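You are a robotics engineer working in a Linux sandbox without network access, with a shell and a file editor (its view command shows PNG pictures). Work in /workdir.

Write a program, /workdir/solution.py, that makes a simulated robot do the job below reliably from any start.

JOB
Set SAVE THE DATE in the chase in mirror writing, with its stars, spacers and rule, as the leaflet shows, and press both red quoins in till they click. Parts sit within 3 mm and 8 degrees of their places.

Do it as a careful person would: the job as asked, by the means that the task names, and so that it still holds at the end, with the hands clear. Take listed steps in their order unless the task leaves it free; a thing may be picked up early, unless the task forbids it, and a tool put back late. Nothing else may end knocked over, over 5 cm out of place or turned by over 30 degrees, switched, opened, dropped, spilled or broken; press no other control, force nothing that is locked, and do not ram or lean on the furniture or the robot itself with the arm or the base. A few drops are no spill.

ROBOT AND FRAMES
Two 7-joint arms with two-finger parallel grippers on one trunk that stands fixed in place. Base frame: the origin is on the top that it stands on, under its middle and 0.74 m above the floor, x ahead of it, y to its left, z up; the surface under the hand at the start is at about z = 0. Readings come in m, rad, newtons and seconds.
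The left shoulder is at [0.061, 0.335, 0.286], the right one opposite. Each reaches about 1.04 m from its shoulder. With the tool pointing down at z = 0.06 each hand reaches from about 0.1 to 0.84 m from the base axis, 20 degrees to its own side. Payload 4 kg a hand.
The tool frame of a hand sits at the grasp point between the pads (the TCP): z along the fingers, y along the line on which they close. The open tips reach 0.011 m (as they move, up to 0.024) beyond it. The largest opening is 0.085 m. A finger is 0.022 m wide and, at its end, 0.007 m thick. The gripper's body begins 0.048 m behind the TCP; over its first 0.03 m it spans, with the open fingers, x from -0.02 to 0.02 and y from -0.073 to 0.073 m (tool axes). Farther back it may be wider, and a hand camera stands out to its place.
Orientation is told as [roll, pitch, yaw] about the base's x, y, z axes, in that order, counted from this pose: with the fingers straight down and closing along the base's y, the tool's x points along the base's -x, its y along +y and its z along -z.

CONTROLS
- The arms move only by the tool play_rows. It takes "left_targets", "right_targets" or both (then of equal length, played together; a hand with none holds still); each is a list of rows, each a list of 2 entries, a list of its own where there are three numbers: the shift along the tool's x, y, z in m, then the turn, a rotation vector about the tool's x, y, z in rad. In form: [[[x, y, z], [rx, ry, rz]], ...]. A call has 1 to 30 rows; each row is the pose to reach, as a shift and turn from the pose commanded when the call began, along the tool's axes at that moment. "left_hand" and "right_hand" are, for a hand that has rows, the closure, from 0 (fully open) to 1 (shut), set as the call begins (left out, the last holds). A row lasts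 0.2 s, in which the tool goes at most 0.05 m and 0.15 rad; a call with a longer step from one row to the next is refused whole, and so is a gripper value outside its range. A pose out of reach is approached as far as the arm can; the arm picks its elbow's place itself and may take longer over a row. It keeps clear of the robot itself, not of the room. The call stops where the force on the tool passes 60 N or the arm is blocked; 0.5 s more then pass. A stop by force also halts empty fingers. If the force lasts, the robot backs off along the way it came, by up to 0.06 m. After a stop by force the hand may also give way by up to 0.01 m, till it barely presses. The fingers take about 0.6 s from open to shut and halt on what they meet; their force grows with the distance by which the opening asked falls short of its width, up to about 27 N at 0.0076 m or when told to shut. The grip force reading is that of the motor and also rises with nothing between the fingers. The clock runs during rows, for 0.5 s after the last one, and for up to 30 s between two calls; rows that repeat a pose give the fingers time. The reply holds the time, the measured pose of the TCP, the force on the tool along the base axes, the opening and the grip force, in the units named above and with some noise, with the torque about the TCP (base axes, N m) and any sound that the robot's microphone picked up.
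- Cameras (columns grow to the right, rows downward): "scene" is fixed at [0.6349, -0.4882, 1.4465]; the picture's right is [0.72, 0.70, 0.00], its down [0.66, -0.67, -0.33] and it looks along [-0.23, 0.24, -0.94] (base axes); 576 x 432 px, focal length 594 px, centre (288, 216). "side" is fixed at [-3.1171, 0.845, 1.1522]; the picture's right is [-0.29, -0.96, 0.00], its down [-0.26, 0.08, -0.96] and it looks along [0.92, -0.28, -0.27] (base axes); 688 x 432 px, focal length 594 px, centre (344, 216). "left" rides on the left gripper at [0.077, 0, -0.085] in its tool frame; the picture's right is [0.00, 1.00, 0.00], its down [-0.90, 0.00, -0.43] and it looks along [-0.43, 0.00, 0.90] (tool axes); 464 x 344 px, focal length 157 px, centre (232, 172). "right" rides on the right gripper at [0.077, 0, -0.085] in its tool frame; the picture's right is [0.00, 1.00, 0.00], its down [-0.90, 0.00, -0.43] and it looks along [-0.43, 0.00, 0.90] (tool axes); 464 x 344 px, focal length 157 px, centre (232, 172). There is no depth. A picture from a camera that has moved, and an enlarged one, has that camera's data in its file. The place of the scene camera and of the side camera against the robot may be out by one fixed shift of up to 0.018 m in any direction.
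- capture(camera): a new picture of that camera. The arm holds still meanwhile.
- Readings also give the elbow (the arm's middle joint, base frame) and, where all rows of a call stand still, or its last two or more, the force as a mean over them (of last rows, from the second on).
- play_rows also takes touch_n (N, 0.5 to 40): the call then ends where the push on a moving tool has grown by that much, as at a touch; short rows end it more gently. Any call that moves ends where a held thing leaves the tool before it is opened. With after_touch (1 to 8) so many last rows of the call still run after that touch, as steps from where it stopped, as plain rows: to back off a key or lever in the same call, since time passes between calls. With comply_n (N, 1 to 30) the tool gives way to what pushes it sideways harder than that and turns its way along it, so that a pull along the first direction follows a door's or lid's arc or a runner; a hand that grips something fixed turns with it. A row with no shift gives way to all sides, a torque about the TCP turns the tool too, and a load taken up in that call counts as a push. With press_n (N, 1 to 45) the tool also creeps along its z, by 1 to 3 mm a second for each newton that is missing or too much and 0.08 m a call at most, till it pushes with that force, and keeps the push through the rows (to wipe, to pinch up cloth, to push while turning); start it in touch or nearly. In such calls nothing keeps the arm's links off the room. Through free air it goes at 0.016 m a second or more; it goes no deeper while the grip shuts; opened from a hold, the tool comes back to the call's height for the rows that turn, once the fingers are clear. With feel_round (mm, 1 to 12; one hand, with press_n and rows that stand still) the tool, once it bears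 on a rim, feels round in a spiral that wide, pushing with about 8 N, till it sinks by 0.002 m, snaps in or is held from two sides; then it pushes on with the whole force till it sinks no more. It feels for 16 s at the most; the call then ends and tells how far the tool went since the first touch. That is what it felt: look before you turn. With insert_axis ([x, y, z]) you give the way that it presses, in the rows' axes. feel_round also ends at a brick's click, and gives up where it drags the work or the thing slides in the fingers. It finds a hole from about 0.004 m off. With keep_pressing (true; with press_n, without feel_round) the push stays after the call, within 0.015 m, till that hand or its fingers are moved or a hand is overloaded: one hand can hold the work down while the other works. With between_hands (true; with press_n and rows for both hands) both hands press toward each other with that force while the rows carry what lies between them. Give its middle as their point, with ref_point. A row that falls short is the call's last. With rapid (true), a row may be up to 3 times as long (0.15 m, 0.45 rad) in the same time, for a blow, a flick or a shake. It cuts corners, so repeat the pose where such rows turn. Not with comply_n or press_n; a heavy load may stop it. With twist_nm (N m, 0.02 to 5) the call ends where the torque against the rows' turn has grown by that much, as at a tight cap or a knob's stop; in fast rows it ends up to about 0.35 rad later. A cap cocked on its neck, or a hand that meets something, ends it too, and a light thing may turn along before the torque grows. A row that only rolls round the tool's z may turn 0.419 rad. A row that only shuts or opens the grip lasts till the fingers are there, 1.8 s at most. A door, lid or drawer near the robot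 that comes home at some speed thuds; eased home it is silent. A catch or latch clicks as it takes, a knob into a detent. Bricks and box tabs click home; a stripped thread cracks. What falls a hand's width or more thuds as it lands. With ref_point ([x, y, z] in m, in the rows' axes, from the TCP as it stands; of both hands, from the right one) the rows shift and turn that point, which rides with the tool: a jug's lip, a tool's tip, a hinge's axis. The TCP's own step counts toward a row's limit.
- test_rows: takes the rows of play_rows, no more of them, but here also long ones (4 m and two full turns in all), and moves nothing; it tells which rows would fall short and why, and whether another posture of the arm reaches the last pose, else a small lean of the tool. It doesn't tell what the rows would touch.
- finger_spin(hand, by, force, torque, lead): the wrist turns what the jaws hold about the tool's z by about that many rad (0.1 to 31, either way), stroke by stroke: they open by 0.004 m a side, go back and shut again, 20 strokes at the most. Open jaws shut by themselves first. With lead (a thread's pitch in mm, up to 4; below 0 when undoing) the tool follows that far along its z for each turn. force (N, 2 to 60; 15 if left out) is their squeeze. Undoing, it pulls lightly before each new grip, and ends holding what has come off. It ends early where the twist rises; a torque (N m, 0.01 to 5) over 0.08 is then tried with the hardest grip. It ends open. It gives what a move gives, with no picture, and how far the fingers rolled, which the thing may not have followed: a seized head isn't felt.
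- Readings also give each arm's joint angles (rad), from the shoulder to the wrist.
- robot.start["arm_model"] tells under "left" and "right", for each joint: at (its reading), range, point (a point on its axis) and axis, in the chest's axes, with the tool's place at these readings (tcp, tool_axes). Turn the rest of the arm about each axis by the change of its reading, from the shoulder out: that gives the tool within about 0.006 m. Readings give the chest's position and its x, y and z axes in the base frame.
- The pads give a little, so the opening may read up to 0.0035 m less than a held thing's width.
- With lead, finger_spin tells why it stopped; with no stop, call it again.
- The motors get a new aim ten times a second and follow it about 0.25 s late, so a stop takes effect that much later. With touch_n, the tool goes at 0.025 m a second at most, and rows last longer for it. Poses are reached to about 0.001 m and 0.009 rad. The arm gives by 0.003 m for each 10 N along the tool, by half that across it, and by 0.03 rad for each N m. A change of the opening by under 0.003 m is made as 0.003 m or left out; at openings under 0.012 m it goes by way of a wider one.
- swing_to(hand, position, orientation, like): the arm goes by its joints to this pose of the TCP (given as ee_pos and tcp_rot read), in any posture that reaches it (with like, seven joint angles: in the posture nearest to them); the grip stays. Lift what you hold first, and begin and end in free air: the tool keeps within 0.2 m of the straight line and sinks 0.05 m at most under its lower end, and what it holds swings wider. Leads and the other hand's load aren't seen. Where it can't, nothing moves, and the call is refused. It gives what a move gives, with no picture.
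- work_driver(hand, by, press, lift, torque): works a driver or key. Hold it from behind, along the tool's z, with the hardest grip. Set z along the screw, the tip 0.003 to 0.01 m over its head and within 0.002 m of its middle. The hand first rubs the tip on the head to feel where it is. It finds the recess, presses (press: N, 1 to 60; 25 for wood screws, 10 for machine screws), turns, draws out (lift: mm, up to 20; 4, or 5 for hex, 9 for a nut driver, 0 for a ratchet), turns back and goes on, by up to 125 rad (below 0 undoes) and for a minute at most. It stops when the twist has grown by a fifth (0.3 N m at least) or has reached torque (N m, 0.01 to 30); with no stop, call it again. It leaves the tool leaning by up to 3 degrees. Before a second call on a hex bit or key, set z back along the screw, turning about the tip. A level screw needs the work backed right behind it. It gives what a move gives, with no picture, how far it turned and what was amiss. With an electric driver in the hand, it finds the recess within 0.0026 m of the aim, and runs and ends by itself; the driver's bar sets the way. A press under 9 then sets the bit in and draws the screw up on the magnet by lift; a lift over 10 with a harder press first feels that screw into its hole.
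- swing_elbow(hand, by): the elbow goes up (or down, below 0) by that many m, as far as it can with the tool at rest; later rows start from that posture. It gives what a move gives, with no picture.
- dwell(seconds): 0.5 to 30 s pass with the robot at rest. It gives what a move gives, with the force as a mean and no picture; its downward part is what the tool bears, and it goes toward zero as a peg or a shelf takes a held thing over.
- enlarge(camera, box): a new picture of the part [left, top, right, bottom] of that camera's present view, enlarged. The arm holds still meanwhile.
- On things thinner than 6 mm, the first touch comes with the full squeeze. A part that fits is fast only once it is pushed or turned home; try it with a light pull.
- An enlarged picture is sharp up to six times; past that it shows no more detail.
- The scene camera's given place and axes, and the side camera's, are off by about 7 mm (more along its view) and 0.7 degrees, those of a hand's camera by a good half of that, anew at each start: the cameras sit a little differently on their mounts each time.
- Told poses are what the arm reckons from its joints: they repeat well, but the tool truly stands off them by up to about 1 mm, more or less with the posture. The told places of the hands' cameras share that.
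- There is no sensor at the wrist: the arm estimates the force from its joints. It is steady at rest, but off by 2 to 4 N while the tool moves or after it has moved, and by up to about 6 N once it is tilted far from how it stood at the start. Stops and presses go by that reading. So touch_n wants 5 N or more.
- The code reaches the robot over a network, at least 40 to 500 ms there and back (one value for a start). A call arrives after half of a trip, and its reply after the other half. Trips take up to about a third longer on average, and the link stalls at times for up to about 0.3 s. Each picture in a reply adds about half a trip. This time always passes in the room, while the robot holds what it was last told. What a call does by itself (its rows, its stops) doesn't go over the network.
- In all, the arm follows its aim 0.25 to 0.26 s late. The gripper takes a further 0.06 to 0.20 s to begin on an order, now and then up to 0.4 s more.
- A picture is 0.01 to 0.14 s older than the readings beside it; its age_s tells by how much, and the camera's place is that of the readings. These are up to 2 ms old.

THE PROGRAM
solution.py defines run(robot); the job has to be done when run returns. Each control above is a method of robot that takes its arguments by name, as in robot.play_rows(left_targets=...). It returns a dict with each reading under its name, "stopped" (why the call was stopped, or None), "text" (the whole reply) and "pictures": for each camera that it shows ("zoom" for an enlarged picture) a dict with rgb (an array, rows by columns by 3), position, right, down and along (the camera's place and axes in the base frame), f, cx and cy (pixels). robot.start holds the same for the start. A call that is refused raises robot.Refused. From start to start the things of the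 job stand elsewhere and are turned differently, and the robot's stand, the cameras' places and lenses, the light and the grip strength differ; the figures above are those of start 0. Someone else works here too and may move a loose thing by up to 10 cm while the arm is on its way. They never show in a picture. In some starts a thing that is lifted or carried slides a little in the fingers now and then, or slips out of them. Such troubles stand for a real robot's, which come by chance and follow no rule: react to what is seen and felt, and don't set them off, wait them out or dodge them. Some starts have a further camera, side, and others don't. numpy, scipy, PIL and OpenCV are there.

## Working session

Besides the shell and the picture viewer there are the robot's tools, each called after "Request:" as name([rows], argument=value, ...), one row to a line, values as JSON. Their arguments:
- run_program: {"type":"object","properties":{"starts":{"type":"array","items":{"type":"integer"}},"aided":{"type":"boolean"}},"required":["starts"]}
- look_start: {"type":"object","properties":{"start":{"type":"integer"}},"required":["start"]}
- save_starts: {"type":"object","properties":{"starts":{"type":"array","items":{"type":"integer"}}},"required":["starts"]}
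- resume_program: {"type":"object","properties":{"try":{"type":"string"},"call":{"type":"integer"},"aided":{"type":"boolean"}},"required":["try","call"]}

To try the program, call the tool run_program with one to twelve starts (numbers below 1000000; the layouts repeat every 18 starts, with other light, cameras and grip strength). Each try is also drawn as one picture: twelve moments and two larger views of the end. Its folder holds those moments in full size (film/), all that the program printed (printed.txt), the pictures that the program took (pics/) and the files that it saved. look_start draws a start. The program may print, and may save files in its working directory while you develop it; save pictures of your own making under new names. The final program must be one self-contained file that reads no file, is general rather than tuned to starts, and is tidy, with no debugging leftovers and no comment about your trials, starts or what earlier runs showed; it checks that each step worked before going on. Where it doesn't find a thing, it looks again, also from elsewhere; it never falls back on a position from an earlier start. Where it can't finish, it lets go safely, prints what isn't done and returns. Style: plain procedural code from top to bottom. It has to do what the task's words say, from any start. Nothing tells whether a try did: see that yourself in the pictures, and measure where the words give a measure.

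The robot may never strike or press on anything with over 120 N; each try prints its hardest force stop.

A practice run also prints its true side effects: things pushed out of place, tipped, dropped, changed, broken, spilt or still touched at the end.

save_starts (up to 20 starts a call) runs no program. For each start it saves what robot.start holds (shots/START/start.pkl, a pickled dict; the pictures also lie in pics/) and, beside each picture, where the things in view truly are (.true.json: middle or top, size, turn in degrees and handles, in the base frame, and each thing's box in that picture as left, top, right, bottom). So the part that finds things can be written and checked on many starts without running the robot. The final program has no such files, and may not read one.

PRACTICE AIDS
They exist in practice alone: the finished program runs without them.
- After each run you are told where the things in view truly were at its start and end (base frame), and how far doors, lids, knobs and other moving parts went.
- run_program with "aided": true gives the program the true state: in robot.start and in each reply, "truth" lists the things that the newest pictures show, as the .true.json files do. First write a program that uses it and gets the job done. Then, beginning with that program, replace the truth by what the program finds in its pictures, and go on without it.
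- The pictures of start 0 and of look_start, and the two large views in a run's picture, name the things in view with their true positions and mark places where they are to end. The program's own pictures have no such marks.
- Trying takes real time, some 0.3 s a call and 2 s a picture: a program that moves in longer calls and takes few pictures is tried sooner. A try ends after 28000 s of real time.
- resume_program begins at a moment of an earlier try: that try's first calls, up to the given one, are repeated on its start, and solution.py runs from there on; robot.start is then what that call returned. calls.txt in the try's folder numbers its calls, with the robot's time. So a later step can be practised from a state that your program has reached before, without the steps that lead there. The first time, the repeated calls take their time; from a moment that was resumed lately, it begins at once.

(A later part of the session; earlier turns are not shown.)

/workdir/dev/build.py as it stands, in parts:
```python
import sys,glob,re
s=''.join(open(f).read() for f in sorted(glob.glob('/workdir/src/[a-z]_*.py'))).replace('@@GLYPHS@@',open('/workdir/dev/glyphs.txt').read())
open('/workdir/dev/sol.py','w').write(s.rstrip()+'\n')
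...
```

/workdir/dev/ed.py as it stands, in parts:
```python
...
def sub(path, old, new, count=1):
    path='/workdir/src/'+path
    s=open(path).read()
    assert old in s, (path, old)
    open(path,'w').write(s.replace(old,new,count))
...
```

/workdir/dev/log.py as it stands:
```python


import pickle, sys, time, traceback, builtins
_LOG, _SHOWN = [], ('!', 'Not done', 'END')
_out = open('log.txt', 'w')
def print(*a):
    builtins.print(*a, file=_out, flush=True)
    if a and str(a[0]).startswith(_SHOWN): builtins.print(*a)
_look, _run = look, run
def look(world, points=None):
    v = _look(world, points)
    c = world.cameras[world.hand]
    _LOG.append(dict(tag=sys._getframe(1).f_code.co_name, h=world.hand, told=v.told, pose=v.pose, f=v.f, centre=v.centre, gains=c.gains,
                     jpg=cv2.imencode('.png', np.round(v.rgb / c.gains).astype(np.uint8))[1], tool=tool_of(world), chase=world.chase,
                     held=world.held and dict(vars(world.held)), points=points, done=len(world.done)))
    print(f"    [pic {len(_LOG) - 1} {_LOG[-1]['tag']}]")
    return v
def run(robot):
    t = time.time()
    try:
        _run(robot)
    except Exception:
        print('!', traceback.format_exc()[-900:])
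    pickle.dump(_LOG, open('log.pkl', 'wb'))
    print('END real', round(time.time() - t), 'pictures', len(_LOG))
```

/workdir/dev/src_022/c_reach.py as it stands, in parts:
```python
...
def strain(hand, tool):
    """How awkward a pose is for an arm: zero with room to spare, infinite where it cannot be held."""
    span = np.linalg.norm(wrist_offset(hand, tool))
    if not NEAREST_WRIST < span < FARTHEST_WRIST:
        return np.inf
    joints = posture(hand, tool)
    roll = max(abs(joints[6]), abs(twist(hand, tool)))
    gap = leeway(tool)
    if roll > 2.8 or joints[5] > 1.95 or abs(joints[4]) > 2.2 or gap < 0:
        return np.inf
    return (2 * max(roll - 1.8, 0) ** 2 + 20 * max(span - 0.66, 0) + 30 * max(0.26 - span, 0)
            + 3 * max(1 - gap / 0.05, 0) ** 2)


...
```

```bash
cd /workdir && grep -h "led in\|swing refused\|leant on\|stopped" runs/023_*/log.txt | grep -v "led in \[-\?0\.[0-3]" | grep -v "touch" | cut -c1-200 | awk 'NR%2==1' | head -60; grep -h "  leant" runs/023_*/log.txt | awk 'NR%8==1' | cut -c1-200 | head -20; grep -c "short" runs/023_*/log.txt; grep -h "set down" runs/023_*/log.txt | cut -c1-150 | head -50
```

```text
   led in [0. 0.] q [0.578, 0.73, -0.602, 1.754, 0.532, 0.824, 0.777] nominal [ 0.97  0.64  0.    1.77 -0.    0.74  1.24]
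   led in [-0.44  0.05] q [1.232, 1.031, -0.017, 1.086, 0.438, 1.255, 1.061] nominal [1.24 1.03 0.   1.09 0.43 1.25 1.07]
   led in [0.98 0.05] q [1.379, 1.019, -0.019, 1.745, 2.021, 0.784, -2.761] nominal [ 1.39  1.02  0.    1.75  2.01  0.77 -2.77]
   led in [-0. -0.] q [1.115, 0.244, -0.262, 2.367, 0.122, 0.543, -0.749] nominal [ 1.34  0.23  0.    2.38 -0.    0.54 -0.61]
   led in [-0.47  0.  ] q [0.267, 0.478, 0.564, 2.271, 0.267, 0.696, 0.869] nominal [-0.16  0.44  0.    2.25  0.55  0.8   0.52]
   led in [ 0.1 -0. ] q [0.805, 0.754, -0.375, 1.67, 0.271, 0.705, 0.651] nominal [ 1.04  0.71  0.    1.68 -0.12  0.69  0.98]
   led in [-0.47  0.  ] q [1.232, 0.693, -0.148, 1.993, 0.25, 0.944, 0.035] nominal [1.34 0.68 0.   2.   0.15 0.92 0.15]
   led in [-0.5  0. ] q [1.33, 0.848, 0.335, 1.684, 0.347, 0.766, 1.122] nominal [1.13 0.83 0.   1.68 0.66 0.87 0.86]
   led in [1.   0.01] q [1.045, 1.227, 0.026, 1.124, -0.723, 1.583, 2.573] nominal [ 1.03  1.23  0.    1.12 -0.71  1.57  2.57]
   led in [ 1.2 -0. ] q [1.442, 1.072, 0.031, 1.677, 1.384, 1.215, -2.721] nominal [ 1.42  1.07  0.    1.68  1.4   1.24 -2.73]
   led in [-0.5  0. ] q [0.445, 0.836, -0.586, 1.911, 1.117, 1.058, 0.443] nominal [0.84 0.74 0.   1.93 0.76 0.74 0.73]
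  1138.8 stopped in row 4 (right hand): the arm was blocked (upper arm on something outside); the commanded pose is now the measured one
   led in [-0.42 -0.41] q [1.365, 0.864, -0.002, 1.546, 0.534, 1.131, -0.063] nominal [ 1.37  0.87  0.    1.55  0.53  1.13 -0.06]
   led in [-0.47  0.  ] q [1.005, 0.833, -0.003, 1.562, 0.197, 1.192, 0.291] nominal [1.01 0.83 0.   1.56 0.19 1.19 0.29]
  3251.7 the right upper arm leant on something, up to 59 N
   led in [-0.57  0.  ] q [0.651, 0.639, 0.099, 2.234, -1.573, 0.569, -0.51] nominal [ 0.58  0.64  0.    2.23 -1.54  0.51 -0.53]
  5343.7 the right upper arm leant on something, up to 56 N
   led in [-0.57  0.  ] q [1.037, 0.911, 0.009, 1.45, 0.209, 1.326, 0.283] nominal [1.03 0.91 0.   1.46 0.21 1.32 0.28]
  6299.6 stopped in row 5 (right hand): the arm was blocked (upper arm on something outside); the commanded pose is now the measured one
   led in [-0.47  0.  ] q [1.197, 0.967, 0.009, 1.23, 0.236, 1.36, 0.445] nominal [1.19 0.97 0.   1.23 0.24 1.36 0.44]
   led in [1.11 0.01] q [1.288, 1.295, 0.058, 1.068, 0.944, 1.454, -2.41] nominal [ 1.26  1.3   0.    1.07  0.99  1.48 -2.43]
   led in [ 1.11 -0.  ] q [1.011, 1.171, 0.047, 1.459, 0.901, 1.36, -2.667] nominal [ 0.99  1.17  0.    1.45  0.93  1.39 -2.69]
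  173.1 stopped in row 5 (left hand): the held thing left the tool; the commanded pose is now the measured one
   led in [0.97 0.  ] q [-0.433, 0.864, -0.031, 1.887, -0.997, 1.126, 2.726] nominal [-0.41  0.86  0.    1.89 -1.02  1.14  2.74]
   led in [0. 0.] q [0.902, 0.682, -0.023, 1.667, 0.017, 0.791, 0.585] nominal [ 0.92  0.68  0.    1.66 -0.    0.79  0.6 ]
   led in [ 1.2  -0.01] q [0.784, 1.216, -0.066, 1.201, -0.737, 1.676, 2.592] nominal [ 0.82  1.22  0.    1.2  -0.78  1.7   2.62]
   led in [0. 0.] q [1.766, 0.627, 0.714, 1.892, -0.553, 0.826, -0.972] nominal [ 1.29  0.55  0.    1.87  0.    0.72 -1.5 ]
   led in [-0.5 -0. ] q [1.347, 0.7, 0.499, 1.84, -0.382, 1.223, 0.127] nominal [ 1.02  0.66  0.    1.82 -0.13  1.15 -0.17]
   led in [ 1.1 -0. ] q [0.92, 1.257, -0.049, 1.169, -0.714, 1.581, 2.592] nominal [ 0.94  1.26  0.    1.17 -0.75  1.6   2.62]
   led in [1.09 0.  ] q [0.84, 1.236, 0.105, 1.215, 0.442, 1.662, -2.721] nominal [ 0.79  1.24  0.    1.21  0.51  1.69 -2.78]
   led in [-0.47 -0.  ] q [0.567, 0.677, -0.279, 2.077, 1.005, 0.785, 0.532] nominal [0.77 0.65 0.   2.08 0.83 0.65 0.7 ]
   led in [0.41 0.01] q [1.286, 0.763, 0.637, 1.997, -0.319, 0.269, -0.719] nominal [ 0.85  0.69  0.    1.98  0.96  0.42 -1.9 ]
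   led in [-0.5 -0. ] q [0.853, 0.773, -0.152, 1.848, 0.998, 0.745, 0.852] nominal [0.96 0.76 0.   1.85 0.88 0.66 0.94]
   led in [-0.44 -0.45] q [0.89, 1.0, -0.037, 1.258, 0.157, 1.497, 0.899] nominal [0.91 1.   0.   1.26 0.13 1.49 0.92]
   led in [-0.47  0.  ] q [0.677, 0.609, 0.368, 2.234, -1.285, 0.714, -0.569] nominal [ 0.42  0.59  0.    2.22 -1.14  0.51 -0.71]
   led in [-0.61 -0.52] q [0.988, 1.133, -0.03, 1.068, 0.236, 1.696, 0.853] nominal [1.   1.13 0.   1.07 0.22 1.69 0.87]
   led in [-0.42 -0.46] q [0.888, 1.0, -0.031, 1.255, 0.141, 1.496, 0.92] nominal [0.91 1.   0.   1.25 0.12 1.5  0.94]
   led in [-0.41 -0.48] q [0.881, 1.016, -0.044, 1.22, 0.134, 1.525, 0.932] nominal [0.9  1.02 0.   1.22 0.1  1.52 0.95]
   led in [ 0.97 -0.  ] q [1.248, 1.211, 0.047, 1.094, 0.422, 1.705, -2.71] nominal [ 1.23  1.21  0.    1.1   0.45  1.71 -2.74]
   led in [0.   0.01] q [1.187, 0.63, 0.103, 1.955, -0.113, 0.572, -1.457] nominal [ 1.12  0.63  0.    1.96  0.    0.56 -1.57]
   led in [ 1.11 -0.  ] q [0.71, 1.171, -0.073, 1.471, -0.784, 1.389, 2.697] nominal [ 0.75  1.17  0.    1.47 -0.84  1.42  2.73]
   led in [-0.42 -0.01] q [0.902, 0.693, -0.246, 1.854, 0.949, 0.71, 1.093] nominal [1.07 0.67 0.   1.86 0.75 0.6  1.25]
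   leant [ 1. -0.] err [[0.0, -0.0, 1.0], [2.0, -5.0, -5.0]] q [1.314, 0.833, 0.021, 1.436, 1.459, 0.691, -2.011] at 365.9
   leant [1.   0.01] err [[-0.0, 0.0, 1.0], [-3.0, 2.0, -1.0]] q [1.044, 1.056, 0.026, 1.148, -0.73, 1.693, 2.484] at 1144.5
   leant [-0.51 -0.54] err [[0.0, 0.0, -0.0], [-2.0, -1.0, 4.0]] q [0.815, 0.897, -0.026, 1.056, 0.002, 1.916, 0.712] at 3656.0
   leant [0.97 0.  ] err [[-0.0, 0.0, 0.0], [1.0, -2.0, -2.0]] q [-0.422, 0.634, -0.016, 1.857, -0.927, 1.285, 2.506] at 318.0
   leant [1.09 0.  ] err [[0.0, 0.0, -0.0], [4.0, -2.0, -0.0]] q [0.801, 1.051, 0.021, 1.258, 0.513, 1.806, -2.698] at 911.3
   leant [-0.61 -0.52] err [[0.0, 0.0, 1.0], [-4.0, 1.0, -2.0]] q [0.993, 0.942, -0.017, 0.997, 0.243, 1.946, 0.923] at 516.1
   leant [ 0.97 -0.  ] err [[-0.0, -0.0, 0.0], [1.0, -1.0, 3.0]] q [1.251, 0.977, 0.056, 1.077, 0.456, 1.925, -2.595] at 1037.2
runs/023_start44/log.txt:2
runs/023_start45/log.txt:0
runs/023_start46/log.txt:0
runs/023_start47/log.txt:0
  set down [[-0.3, -0.6, 0.1], [6.0, 0.0, -1.8]] z -0.1 q [0.096, 0.648, 0.176, 2.014, -0.229, 0.497, -0.96]
  set down [[0.0, -0.2, -0.8], [-2.1, 0.2, 3.6]] z 0.5 q [1.344, 1.052, 0.07, 1.463, 1.737, 0.67, -2.402]
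  set down [[-0.6, 0.4, -0.4], [2.9, -0.1, 6.1]] z 0.6 q [0.885, 0.585, -0.199, 2.126, -0.846, 0.518, -0.963]
  set down [[-0.2, -0.4, -0.1], [-3.0, -0.0, 1.9]] z 0.1 q [-0.182, 0.374, 0.663, 2.416, -0.501, 0.478, 0.504]
  set down [[1.0, 0.3, -0.0], [0.2, 3.2, -1.5]] z 0.9 q [0.916, 1.173, -0.079, 1.548, -0.922, 1.267, 2.716]
  set down [[-0.2, 0.2, -0.1], [-0.5, -1.0, 5.1]] z 0.1 q [1.548, 0.693, 0.188, 1.885, -0.028, 0.562, -1.398]
  set down [[0.3, 0.2, -0.7], [2.3, 6.2, 0.4]] z 0.6 q [0.915, 1.173, -0.072, 1.566, -0.944, 1.262, 2.73]
  set down [[-0.3, -0.3, -0.9], [-4.8, -0.7, -2.4]] z 0.9 q [1.33, 0.88, 0.333, 1.681, 0.353, 0.747, 1.105]
  set down [[0.1, 0.1, -0.5], [-2.5, 2.2, -0.5]] z 0.4 q [1.038, 1.257, 0.016, 1.11, -0.719, 1.567, 2.587]
  set down [[-0.4, -0.0, -0.6], [-1.2, 1.2, 2.3]] z 0.8 q [1.22, 0.888, 0.309, 1.539, 0.155, 0.918, 1.028]
  set down [[0.1, 0.5, -0.2], [-0.9, 3.2, -2.2]] z 0.2 q [1.445, 1.108, 0.035, 1.663, 1.389, 1.213, -2.745]
  set down [[-0.4, -0.3, -1.3], [1.6, 0.8, -3.6]] z 1.3 q [0.461, 0.866, -0.567, 1.913, 1.141, 1.04, 0.414]
  set down [[0.4, 0.7, -0.5], [0.9, 5.2, -2.5]] z 0.5 q [1.292, 1.33, 0.063, 1.042, 0.941, 1.452, -2.419]
  set down [[1.0, -0.2, -0.2], [4.6, 4.2, 1.1]] z 1.0 q [1.016, 1.204, 0.054, 1.442, 0.897, 1.353, -2.679]
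  set down [[0.8, 1.1, 0.0], [0.9, 5.3, -5.0]] z 0.8 q [1.382, 1.127, 0.038, 1.552, 1.627, 1.084, -2.653]
  set down [[0.3, 0.4, -0.3], [-1.4, -0.2, -1.6]] z 0.1 q [0.717, 0.843, 0.276, 1.824, 0.557, 0.747, 0.836]
  set down [[0.2, 0.5, -0.2], [-2.0, -0.0, 0.8]] z 0.2 q [1.473, 0.686, 0.274, 1.927, -0.319, 0.569, -1.412]
  set down [[1.5, -0.5, -0.8], [-4.1, 0.2, -5.2]] z 1.7 q [0.782, 1.246, -0.072, 1.183, -0.728, 1.669, 2.588]
  set down [[0.5, 0.7, -0.3], [-4.0, -2.0, -2.2]] z 0.3 q [1.745, 0.653, 0.688, 1.904, -0.578, 0.789, -0.951]
  set down [[-0.6, -0.4, -1.1], [-1.3, 0.3, -3.0]] z 1.3 q [1.339, 0.726, 0.485, 1.845, -0.393, 1.194, 0.136]
  set down [[-0.2, -0.4, 0.5], [2.5, 0.3, 5.7]] z -0.4 q [0.915, 1.288, -0.058, 1.159, -0.709, 1.564, 2.609]
  set down [[-0.0, 0.2, 0.2], [-2.2, 5.2, 0.1]] z -0.1 q [0.843, 1.269, 0.108, 1.196, 0.436, 1.655, -2.724]
  set down [[-0.8, 0.6, 0.1], [1.6, 0.2, 1.6]] z -0.0 q [1.166, 1.107, 0.602, 1.04, -0.691, 1.185, -1.178]
  set down [[0.3, -0.5, -0.6], [-3.1, 2.2, 4.3]] z 0.5 q [0.885, 1.243, 0.002, 1.302, 0.705, 1.545, -2.726]
  set down [[0.6, 0.6, -1.2], [0.7, 2.5, -2.8]] z 1.3 q [1.269, 0.791, 0.611, 1.997, -0.33, 0.237, -0.717]
  set down [[0.0, -0.6, 0.1], [-3.8, -4.2, -1.3]] z -0.1 q [0.864, 0.806, -0.136, 1.847, 1.023, 0.721, 0.819]
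  set down [[0.5, 0.7, -0.3], [2.0, -1.0, -0.7]] z 0.3 q [1.56, 0.721, 0.398, 1.864, -0.447, 0.646, -1.274]
  set down [[-0.0, 0.1, -0.0], [2.0, 2.0, 2.0]] z 0.0 q [1.189, 0.661, 0.099, 1.97, -0.119, 0.52, -1.454]
  set down [[0.6, -0.1, -0.1], [-1.9, -0.0, 0.9]] z 0.0 q [0.862, 0.607, 0.007, 2.164, -0.08, 0.473, -0.22]
  set down [[0.6, -0.3, -0.8], [-4.9, -0.8, 2.0]] z 0.9 q [0.716, 1.199, -0.061, 1.464, -0.798, 1.377, 2.717]
  set down [[-0.9, 0.4, 0.4], [-4.2, 7.2, 2.6]] z -1.0 q [0.965, 1.414, -0.075, 0.942, -0.681, 1.763, 2.573]
  set down [[0.6, -0.7, -0.9], [-1.2, 2.4, 0.7]] z 1.1 q [0.785, 1.031, -0.134, 1.37, -0.935, 0.672, 1.916]
```

```bash
cd /workdir && grep -n -B5 -A6 "arm was blocked" runs/023_start45/log.txt | grep -v "stops so far\|hardest" | cut -c1-200 | head -70; grep -n "^chase" runs/023_start45/log.txt | cut -c1-250; grep -n -B3 -A3 "short" runs/023_start44/log.txt | cut -c1-220
```

```text
502-   travel right [ 0.035 -0.593  0.19 ] sag 0.002 q [-0.478, 0.094, 1.302, 2.253, -0.12, 0.862, -2.218]
503-    [pic 212 look_from]
504-  1138.8 the right upper arm leant on something, up to 36 N
507:  1138.8 stopped in row 4 (right hand): the arm was blocked (upper arm on something outside); the commanded pose is now the measured one
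508-! inspect rule at [ 0.08 -0.54] views 4 score 0.48 pos [ 0.192 -0.43   0.039] up [-0.33  0.3   0.89] strangers []
509-  check rule [[-16.6, -49.8, -15.9], [-0.3, -2681.6, 1627.1]]
510-! rule: right cost 45.93 pick [-0.42 -0.53] twist 0.8 clock 1138.8 relay steps 1 to [ 0.46 -0.1   0.  ] lean 1.10 twist -1.6
511-  1146.8 right hand out of reach, approached as far as the arm can: row 1
512-  1146.8 the right upper arm leant on something, up to 20 N
--
2662-  3251.7 the right upper arm leant on something, up to 59 N
2665:  3251.7 stopped in row 5 (right hand): the arm was blocked (upper arm on something outside); the commanded pose is now the measured one
2666-! inspect rule at [ 0.08 -0.54] views 4 score 0.48 pos [ 0.191 -0.429  0.042] up [ 0.32 -0.3   0.9 ] strangers []
2667-  check rule [[-15.2, -50.4, -16.5], [-0.3, 2221.3, -2221.3]]
2668-! rule: left cost 52.28 pick [-0.47 -0.  ] twist 2.4 clock 3251.7 relay steps 1 to [ 0.46 -0.14  0.  ] lean 1.10 twist 1.0
2669-  3258.7 right hand out of reach, approached as far as the arm can: row 1
--
4816-  5343.7 the right upper arm leant on something, up to 56 N
4819:  5343.7 stopped in row 7 (right hand): the arm was blocked (upper arm on something outside); the commanded pose is now the measured one
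4820-! inspect rule at [ 0.08 -0.54] views 4 score 0.48 pos [ 0.19  -0.431  0.049] up [0.   0.27 0.96] strangers []
4821-  check rule [[-15.0, -29.7, -15.1], [-1570.8, 3.4, -3.4]]
4822-! rule: left cost 57.52 pick [-0.37 -0.  ] twist -0.7 clock 5343.7 relay steps 1 to [ 0.46 -0.22  0.  ] lean 1.20 twist 0.8
4823-  5350.8 right hand out of reach, approached as far as the arm can: row 1
--
5812-  6299.6 the right upper arm leant on something, up to 59 N
5815:  6299.6 stopped in row 5 (right hand): the arm was blocked (upper arm on something outside); the commanded pose is now the measured one
5816-! inspect rule at [ 0.08 -0.54] views 4 score 0.46 pos [ 0.194 -0.435  0.04 ] up [ 0.31 -0.28  0.91] strangers []
5817-  check rule [[-8.4, -29.7, -16.1], [-1570.8, 1.8, -1.8]]
5818-! rule: right cost 64.98 pick [-0.47  0.  ] twist -2.6 clock 6299.6 relay steps 1 to [ 0.44 -0.1   0.  ] lean 1.10 twist -1.8
5819-  6310.1 right hand out of reach, approached as far as the arm can: row 1
32:chase [ 0.273  -0.0283  0.018 ] 81.02504335871193 trays [array([0.385, 0.25 , 0.   ]), array([ 0.278, -0.325,  0.   ])] {'left': (0.35, 0.45, 0.48), 'right': (0.35, -0.45, 0.48)}
179-    [pic 53 look_from]
180-   travel right [ 0.172 -0.535  0.19 ] sag 0.006 q [0.326, -0.182, 1.23, 2.353, 0.271, 0.846, 0.243]
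181-    [pic 54 look_from]
182:  short [ 0.29  -0.324  0.19 ] at [ 0.288 -0.328  0.2  ] 0.011 0.032 q [0.525, -0.072, 0.536, 2.307, 0.005, 0.887, -0.456] F [-1.7, -0.5, -0.4]
183-  571.5 right hand out of reach, approached as far as the arm can: row 1
184-   travel right [ 0.419 -0.459  0.19 ] sag 0.005 q [0.047, 0.333, 0.513, 1.911, -0.202, 0.949, -1.506]
185-    [pic 55 look_from]
--
197-   travel right [ 0.169 -0.498  0.19 ] sag 0.003 q [-0.136, -0.164, 0.763, 2.396, 0.15, 0.866, 0.073]
198-    [pic 61 look_from]
199-! inspect rule at [ 0.22 -0.54] views 5 score 0.80 pos [ 0.267 -0.494  0.06 ] up [-1. -0.  0.] strangers []
200:  short [ 0.173 -0.536  0.19 ] at [ 0.171 -0.53   0.188] 0.007 0.022 q [-0.108, -0.077, 0.923, 2.346, 0.091, 0.829, 0.482] F [-3.5, 19.8, 4.3]
201-  615.2 right hand out of reach, approached as far as the arm can: row 1
202-   travel right [ 0.291 -0.325  0.19 ] sag -0.000 q [0.267, -0.019, 0.251, 2.309, 0.003, 0.857, -0.494]
203-    [pic 62 look_from]
```

```bash
cd /workdir && cat > dev/e31.py <<'EOF'
import sys; sys.path.insert(0,'/workdir/dev')
from ed import *
sub('c_reach.py','''            + 3 * max(1 - gap / 0.05, 0) ** 2)''','''            + 3 * max(1 - gap / 0.05, 0) ** 2 + 20 * max(-joints[0] - 0.7, 0))''')
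EOF
python3 dev/e31.py
cat > dev/x_limit.py <<'EOF'


_T0, _inspect = time.time(), inspect
def inspect(world, kind, point):
    if time.time() - _T0 > 3600:
        raise RuntimeError('out of real time')
    return _inspect(world, kind, point)
EOF
python3 dev/build.py dev/log.py dev/x_drop2.py dev/x_limit.py
```

```text
(no output)
```

Request:
run_program(starts=[44,45,46,47,48,49])

```text
start 44: the program ran to its end; ended at 1953 s after 929 calls; force stops 0; side effects: none; picture: runs/024_start44/film.png
truly, at the start (base frame, m): type chase middle [0.284, 0.002, 0.009], turned -82.0 degrees; letter s block middle [0.254, -0.248, 0.017], turned -83.0 degrees; letter a block middle [0.215, 0.342, 0.017], turned -93.0 degrees; letter v block middle [0.334, 0.261, 0.017], turned -103.0 degrees; letter e block middle [0.345, 0.318, 0.017], turned -99.0 degrees; letter t block middle [0.261, -0.305, 0.017], turned -88.0 degrees; letter h block middle [0.269, -0.363, 0.017], turned -82.0 degrees; letter e block middle [0.327, -0.297, 0.017], turned -83.0 degrees; spacer block middle [0.27, 0.273, 0.015], turned -101.0 degrees; star block middle [0.29, 0.387, 0.017], turned -96.0 degrees; letter d block middle [0.311, -0.182, 0.017], turned -91.0 degrees; letter a block middle [0.28, 0.33, 0.017], turned -106.0 degrees; letter t block middle [0.204, -0.372, 0.017], turned -76.0 degrees; letter e block middle [0.194, 0.228, 0.017], turned -107.0 degrees; star block middle [0.246, -0.19, 0.017], turned -74.0 degrees; spacer block middle [0.205, 0.285, 0.015], turned -106.0 degrees
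truly, at the end (base frame, m): type chase middle [0.284, 0.002, 0.009], turned -82.0 degrees; letter s block middle [0.337, -0.073, 0.02], turned -82.0 degrees; letter a block middle [0.245, -0.022, 0.02], turned -82.0 degrees; letter v block middle [0.331, -0.031, 0.02], turned -82.0 degrees; letter e block middle [0.328, -0.01, 0.02], turned -82.0 degrees; spacer block middle [0.325, 0.008, 0.018], turned -82.0 degrees; letter t block middle [0.323, 0.026, 0.02], turned -82.0 degrees; letter h block middle [0.319, 0.048, 0.02], turned -82.0 degrees; letter e block middle [0.316, 0.07, 0.02], turned -82.0 degrees; spacer block middle [0.254, -0.085, 0.018], turned -82.0 degrees; star block middle [0.236, 0.04, 0.02], turned 98.0 degrees; letter d block middle [0.248, -0.044, 0.02], turned -82.0 degrees; letter a block middle [0.334, -0.054, 0.02], turned -82.0 degrees; letter t block middle [0.241, -0.001, 0.02], turned -82.0 degrees; letter e block middle [0.239, 0.019, 0.02], turned -82.0 degrees; star block middle [0.251, -0.066, 0.02], turned -82.0 degrees
END real 1997 pictures 213

start 45: the program ran to its end; ended at 2042 s after 1086 calls; force stops 0; side effects: none; picture: runs/024_start45/film.png
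truly, at the start (base frame, m): type chase middle [0.273, -0.028, 0.009], turned 81.0 degrees; letter s block middle [0.267, -0.295, 0.017], turned -70.0 degrees; letter a block middle [0.319, 0.279, 0.017], turned -84.0 degrees; letter v block middle [0.449, 0.218, 0.017], turned -94.0 degrees; letter e block middle [0.451, 0.276, 0.017], turned -90.0 degrees; letter t block middle [0.288, -0.349, 0.017], turned -75.0 degrees; letter h block middle [0.308, -0.403, 0.017], turned -69.0 degrees; letter e block middle [0.349, -0.326, 0.017], turned -70.0 degrees; spacer block middle [0.383, 0.22, 0.015], turned -93.0 degrees; star block middle [0.386, 0.336, 0.017], turned -87.0 degrees; letter d block middle [0.308, -0.217, 0.017], turned -78.0 degrees; letter a block middle [0.385, 0.278, 0.017], turned -97.0 degrees; letter t block middle [0.246, -0.427, 0.017], turned -63.0 degrees; letter e block middle [0.316, 0.163, 0.017], turned -98.0 degrees; star block middle [0.246, -0.241, 0.017], turned -61.0 degrees; spacer block middle [0.317, 0.221, 0.015], turned -97.0 degrees
truly, at the end (base frame, m): type chase middle [0.273, -0.027, 0.009], turned 81.0 degrees; letter s block middle [0.244, 0.06, 0.02], turned 81.0 degrees; letter a block middle [0.241, 0.041, 0.02], turned 81.0 degrees; letter v block middle [0.237, 0.018, 0.02], turned 81.0 degrees; letter e block middle [0.234, -0.003, 0.02], turned 81.0 degrees; spacer block middle [0.304, -0.097, 0.018], turned -99.0 degrees; letter t block middle [0.229, -0.039, 0.02], turned 81.0 degrees; letter h block middle [0.225, -0.061, 0.02], turned 81.0 degrees; letter e block middle [0.222, -0.082, 0.02], turned 81.0 degrees; spacer block middle [0.327, 0.047, 0.018], turned -99.0 degrees; star block middle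 [0.324, 0.028, 0.02], turned 81.0 degrees; letter d block middle [0.32, 0.006, 0.02], turned 81.0 degrees; letter a block middle [0.317, -0.016, 0.02], turned 81.0 degrees; letter t block middle [0.314, -0.037, 0.02], turned 81.0 degrees; letter e block middle [0.31, -0.057, 0.02], turned 81.0 degrees; star block middle [0.307, -0.078, 0.02], turned 81.0 degrees
END real 2204 pictures 265

start 46: the program ran to its end; ended at 1119 s after 609 calls; force stops 0; side effects: none; picture: runs/024_start46/film.png
truly, at the start (base frame, m): type chase middle [0.332, -0.022, 0.009], turned -89.0 degrees; letter a block middle [0.318, 0.332, 0.017], turned -106.0 degrees; letter v block middle [0.416, 0.226, 0.017], turned -116.0 degrees; letter e block middle [0.439, 0.279, 0.017], turned -113.0 degrees; letter t block middle [0.329, -0.376, 0.017], turned -70.0 degrees; letter h block middle [0.354, -0.428, 0.017], turned -64.0 degrees; letter e block middle [0.388, -0.347, 0.017], turned -65.0 degrees; spacer block middle [0.355, 0.253, 0.015], turned -115.0 degrees; star block middle [0.402, 0.359, 0.017], turned -109.0 degrees; letter d block middle [0.338, -0.243, 0.017], turned -73.0 degrees; letter a block middle [0.379, 0.306, 0.017], turned -119.0 degrees; letter e block middle [0.272, 0.226, 0.017], turned -120.0 degrees; spacer block middle [0.295, 0.279, 0.015], turned -119.0 degrees; double rule middle [0.475, -0.027, 0.012], turned 61.0 degrees; spring quoin middle [0.393, 0.173, 0.015], turned -114.0 degrees; type leaflet middle [0.645, 0.01, 0.133], turned -89.0 degrees
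truly, at the end (base frame, m): type chase middle [0.332, -0.022, 0.009], turned -89.0 degrees; letter s block middle [0.376, -0.103, 0.02], turned -89.0 degrees; letter a block middle [0.376, -0.084, 0.02], turned -89.0 degrees; letter v block middle [0.375, -0.061, 0.02], turned -89.0 degrees; letter e block middle [0.375, -0.039, 0.02], turned -89.0 degrees; spacer block middle [0.29, 0.042, 0.018], turned -89.0 degrees; letter t block middle [0.374, -0.003, 0.02], turned -89.0 degrees; letter h block middle [0.374, 0.019, 0.02], turned -89.0 degrees; letter e block middle [0.373, 0.041, 0.02], turned -89.0 degrees; spacer block middle [0.375, -0.021, 0.018], turned -89.0 degrees; star block middle [0.291, -0.085, 0.02], turned -89.0 degrees; letter d block middle [0.291, -0.063, 0.02], turned -89.0 degrees; letter a block middle [0.291, -0.041, 0.02], turned -89.0 degrees; letter t block middle [0.29, -0.019, 0.02], turned -89.0 degrees; letter e block middle [0.29, 0.001, 0.02], turned -89.0 degrees; star block middle [0.29, 0.022, 0.02], turned -89.0 degrees
! STUCK there is no way to bring the rule to its place
Not done: the quoin at [-0.081 -0.042] in the chase
END real 1236 pictures 162

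start 47: the program ran to its end; ended at 1677 s after 920 calls; force stops 0; side effects: none; picture: runs/024_start47/film.png
truly, at the start (base frame, m): type chase middle [0.377, -0.039, 0.009], turned -78.0 degrees; letter s block middle [0.326, -0.297, 0.017], turned -75.0 degrees; letter a block middle [0.33, 0.3, 0.017], turned -92.0 degrees; letter v block middle [0.451, 0.222, 0.017], turned -101.0 degrees; letter e block middle [0.46, 0.279, 0.017], turned -98.0 degrees; spacer block middle [0.248, -0.258, 0.015], turned -66.0 degrees; letter t block middle [0.341, -0.353, 0.017], turned -81.0 degrees; letter h block middle [0.356, -0.409, 0.017], turned -74.0 degrees; letter e block middle [0.405, -0.336, 0.017], turned -76.0 degrees; spacer block middle [0.386, 0.232, 0.015], turned -100.0 degrees; star block middle [0.404, 0.347, 0.017], turned -94.0 degrees; letter d block middle [0.375, -0.224, 0.017], turned -84.0 degrees; letter a block middle [0.395, 0.289, 0.017], turned -105.0 degrees; letter t block middle [0.293, -0.426, 0.017], turned -69.0 degrees; letter e block middle [0.312, 0.185, 0.017], turned -105.0 degrees; star block middle [0.311, -0.241, 0.017], turned -67.0 degrees
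truly, at the end (base frame, m): type chase middle [0.377, -0.039, 0.009], turned -78.0 degrees; letter s block middle [0.435, -0.11, 0.02], turned -78.0 degrees; letter a block middle [0.339, -0.066, 0.02], turned -78.0 degrees; letter v block middle [0.426, -0.069, 0.02], turned -78.0 degrees; letter e block middle [0.33, -0.025, 0.02], turned -78.0 degrees; spacer block middle [0.322, 0.014, 0.018], turned -78.0 degrees; letter t block middle [0.414, -0.013, 0.02], turned -78.0 degrees; letter h block middle [0.409, 0.009, 0.02], turned -78.0 degrees; letter e block middle [0.404, 0.03, 0.02], turned -77.0 degrees; spacer block middle [0.353, -0.128, 0.018], turned -78.0 degrees; star block middle [0.349, -0.109, 0.02], turned -78.0 degrees; letter d block middle [0.344, -0.088, 0.02], turned -78.0 degrees; letter a block middle [0.431, -0.092, 0.02], turned -78.0 degrees; letter t block middle [0.335, -0.045, 0.02], turned -78.0 degrees; letter e block middle [0.421, -0.048, 0.02], turned -78.0 degrees; star block middle [0.326, -0.005, 0.02], turned -78.0 degrees
END real 1843 pictures 228

start 48: the program ran to its end; ended at 1937 s after 893 calls; force stops 0; side effects: none; picture: runs/024_start48/film.png
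truly, at the start (base frame, m): type chase middle [0.328, 0.023, 0.009], turned -97.0 degrees; letter s block middle [0.275, -0.23, 0.017], turned -78.0 degrees; letter a block middle [0.216, 0.342, 0.017], turned -72.0 degrees; letter v block middle [0.356, 0.31, 0.017], turned -82.0 degrees; letter e block middle [0.345, 0.367, 0.017], turned -78.0 degrees; spacer block middle [0.198, -0.187, 0.015], turned -69.0 degrees; letter t block middle [0.287, -0.287, 0.017], turned -84.0 degrees; letter h block middle [0.299, -0.343, 0.017], turned -77.0 degrees; letter e block middle [0.352, -0.273, 0.017], turned -79.0 degrees; spacer block middle [0.291, 0.298, 0.015], turned -80.0 degrees; star block middle [0.27, 0.412, 0.017], turned -74.0 degrees; letter d block middle [0.327, -0.159, 0.017], turned -86.0 degrees; letter a block middle [0.28, 0.355, 0.017], turned -85.0 degrees; letter t block middle [0.235, -0.357, 0.017], turned -71.0 degrees; letter e block middle [0.238, 0.228, 0.017], turned -85.0 degrees; star block middle [0.263, -0.173, 0.017], turned -69.0 degrees
truly, at the end (base frame, m): type chase middle [0.328, 0.023, 0.009], turned -97.0 degrees; letter s block middle [0.36, -0.063, 0.02], turned -97.0 degrees; letter a block middle [0.363, -0.044, 0.02], turned -97.0 degrees; letter v block middle [0.365, -0.021, 0.02], turned -97.0 degrees; letter e block middle [0.377, 0.08, 0.02], turned -97.0 degrees; spacer block middle [0.369, 0.018, 0.018], turned -97.0 degrees; letter t block middle [0.372, 0.036, 0.02], turned -97.0 degrees; letter h block middle [0.375, 0.058, 0.02], turned -97.0 degrees; letter e block middle [0.368, 0.0, 0.02], turned -97.0 degrees; spacer block middle [0.277, -0.053, 0.018], turned 83.0 degrees; star block middle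 [0.292, 0.072, 0.02], turned -97.0 degrees; letter d block middle [0.282, -0.012, 0.02], turned -97.0 degrees; letter a block middle [0.284, 0.009, 0.02], turned -97.0 degrees; letter t block middle [0.286, 0.031, 0.02], turned -97.0 degrees; letter e block middle [0.289, 0.051, 0.02], turned -97.0 degrees; star block middle [0.279, -0.034, 0.02], turned -97.0 degrees
END real 2003 pictures 212

start 49: the program ran to its end; ended at 2103 s after 1120 calls; force stops 0; side effects: none; picture: runs/024_start49/film.png
truly, at the start (base frame, m): type chase middle [0.319, -0.039, 0.009], turned -106.0 degrees; letter s block middle [0.336, -0.308, 0.017], turned -98.0 degrees; letter a block middle [0.235, 0.315, 0.017], turned -92.0 degrees; letter v block middle [0.356, 0.235, 0.017], turned -102.0 degrees; letter e block middle [0.365, 0.293, 0.017], turned -99.0 degrees; spacer block middle [0.279, -0.242, 0.015], turned -89.0 degrees; letter t block middle [0.328, -0.366, 0.017], turned -104.0 degrees; letter h block middle [0.319, -0.423, 0.017], turned -98.0 degrees; letter e block middle [0.393, -0.375, 0.017], turned -99.0 degrees; spacer block middle [0.29, 0.246, 0.015], turned -101.0 degrees; star block middle [0.31, 0.361, 0.017], turned -95.0 degrees; letter d block middle [0.409, -0.26, 0.017], turned -107.0 degrees; letter a block middle [0.3, 0.304, 0.017], turned -105.0 degrees; letter t block middle [0.254, -0.414, 0.017], turned -92.0 degrees; letter e block middle [0.216, 0.2, 0.017], turned -106.0 degrees; star block middle [0.344, -0.251, 0.017], turned -90.0 degrees
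truly, at the end (base frame, m): type chase middle [0.319, -0.039, 0.009], turned -106.0 degrees; letter s block middle [0.337, -0.129, 0.02], turned -106.0 degrees; letter a block middle [0.343, -0.11, 0.02], turned -106.0 degrees; letter v block middle [0.348, -0.088, 0.02], turned -106.0 degrees; letter e block middle [0.355, -0.067, 0.02], turned -106.0 degrees; spacer block middle [0.256, -0.106, 0.018], turned -106.0 degrees; letter t block middle [0.364, -0.032, 0.02], turned -106.0 degrees; letter h block middle [0.37, -0.011, 0.02], turned -106.0 degrees; letter e block middle [0.376, 0.01, 0.02], turned -106.0 degrees; spacer block middle [0.36, -0.05, 0.018], turned 74.0 degrees; star block middle [0.29, 0.016, 0.02], turned -106.0 degrees; letter d block middle [0.268, -0.066, 0.02], turned -106.0 degrees; letter a block middle [0.274, -0.045, 0.02], turned -106.0 degrees; letter t block middle [0.28, -0.024, 0.02], turned -106.0 degrees; letter e block middle [0.285, -0.005, 0.02], turned -106.0 degrees; star block middle [0.262, -0.087, 0.02], turned -106.0 degrees
END real 2372 pictures 233
```

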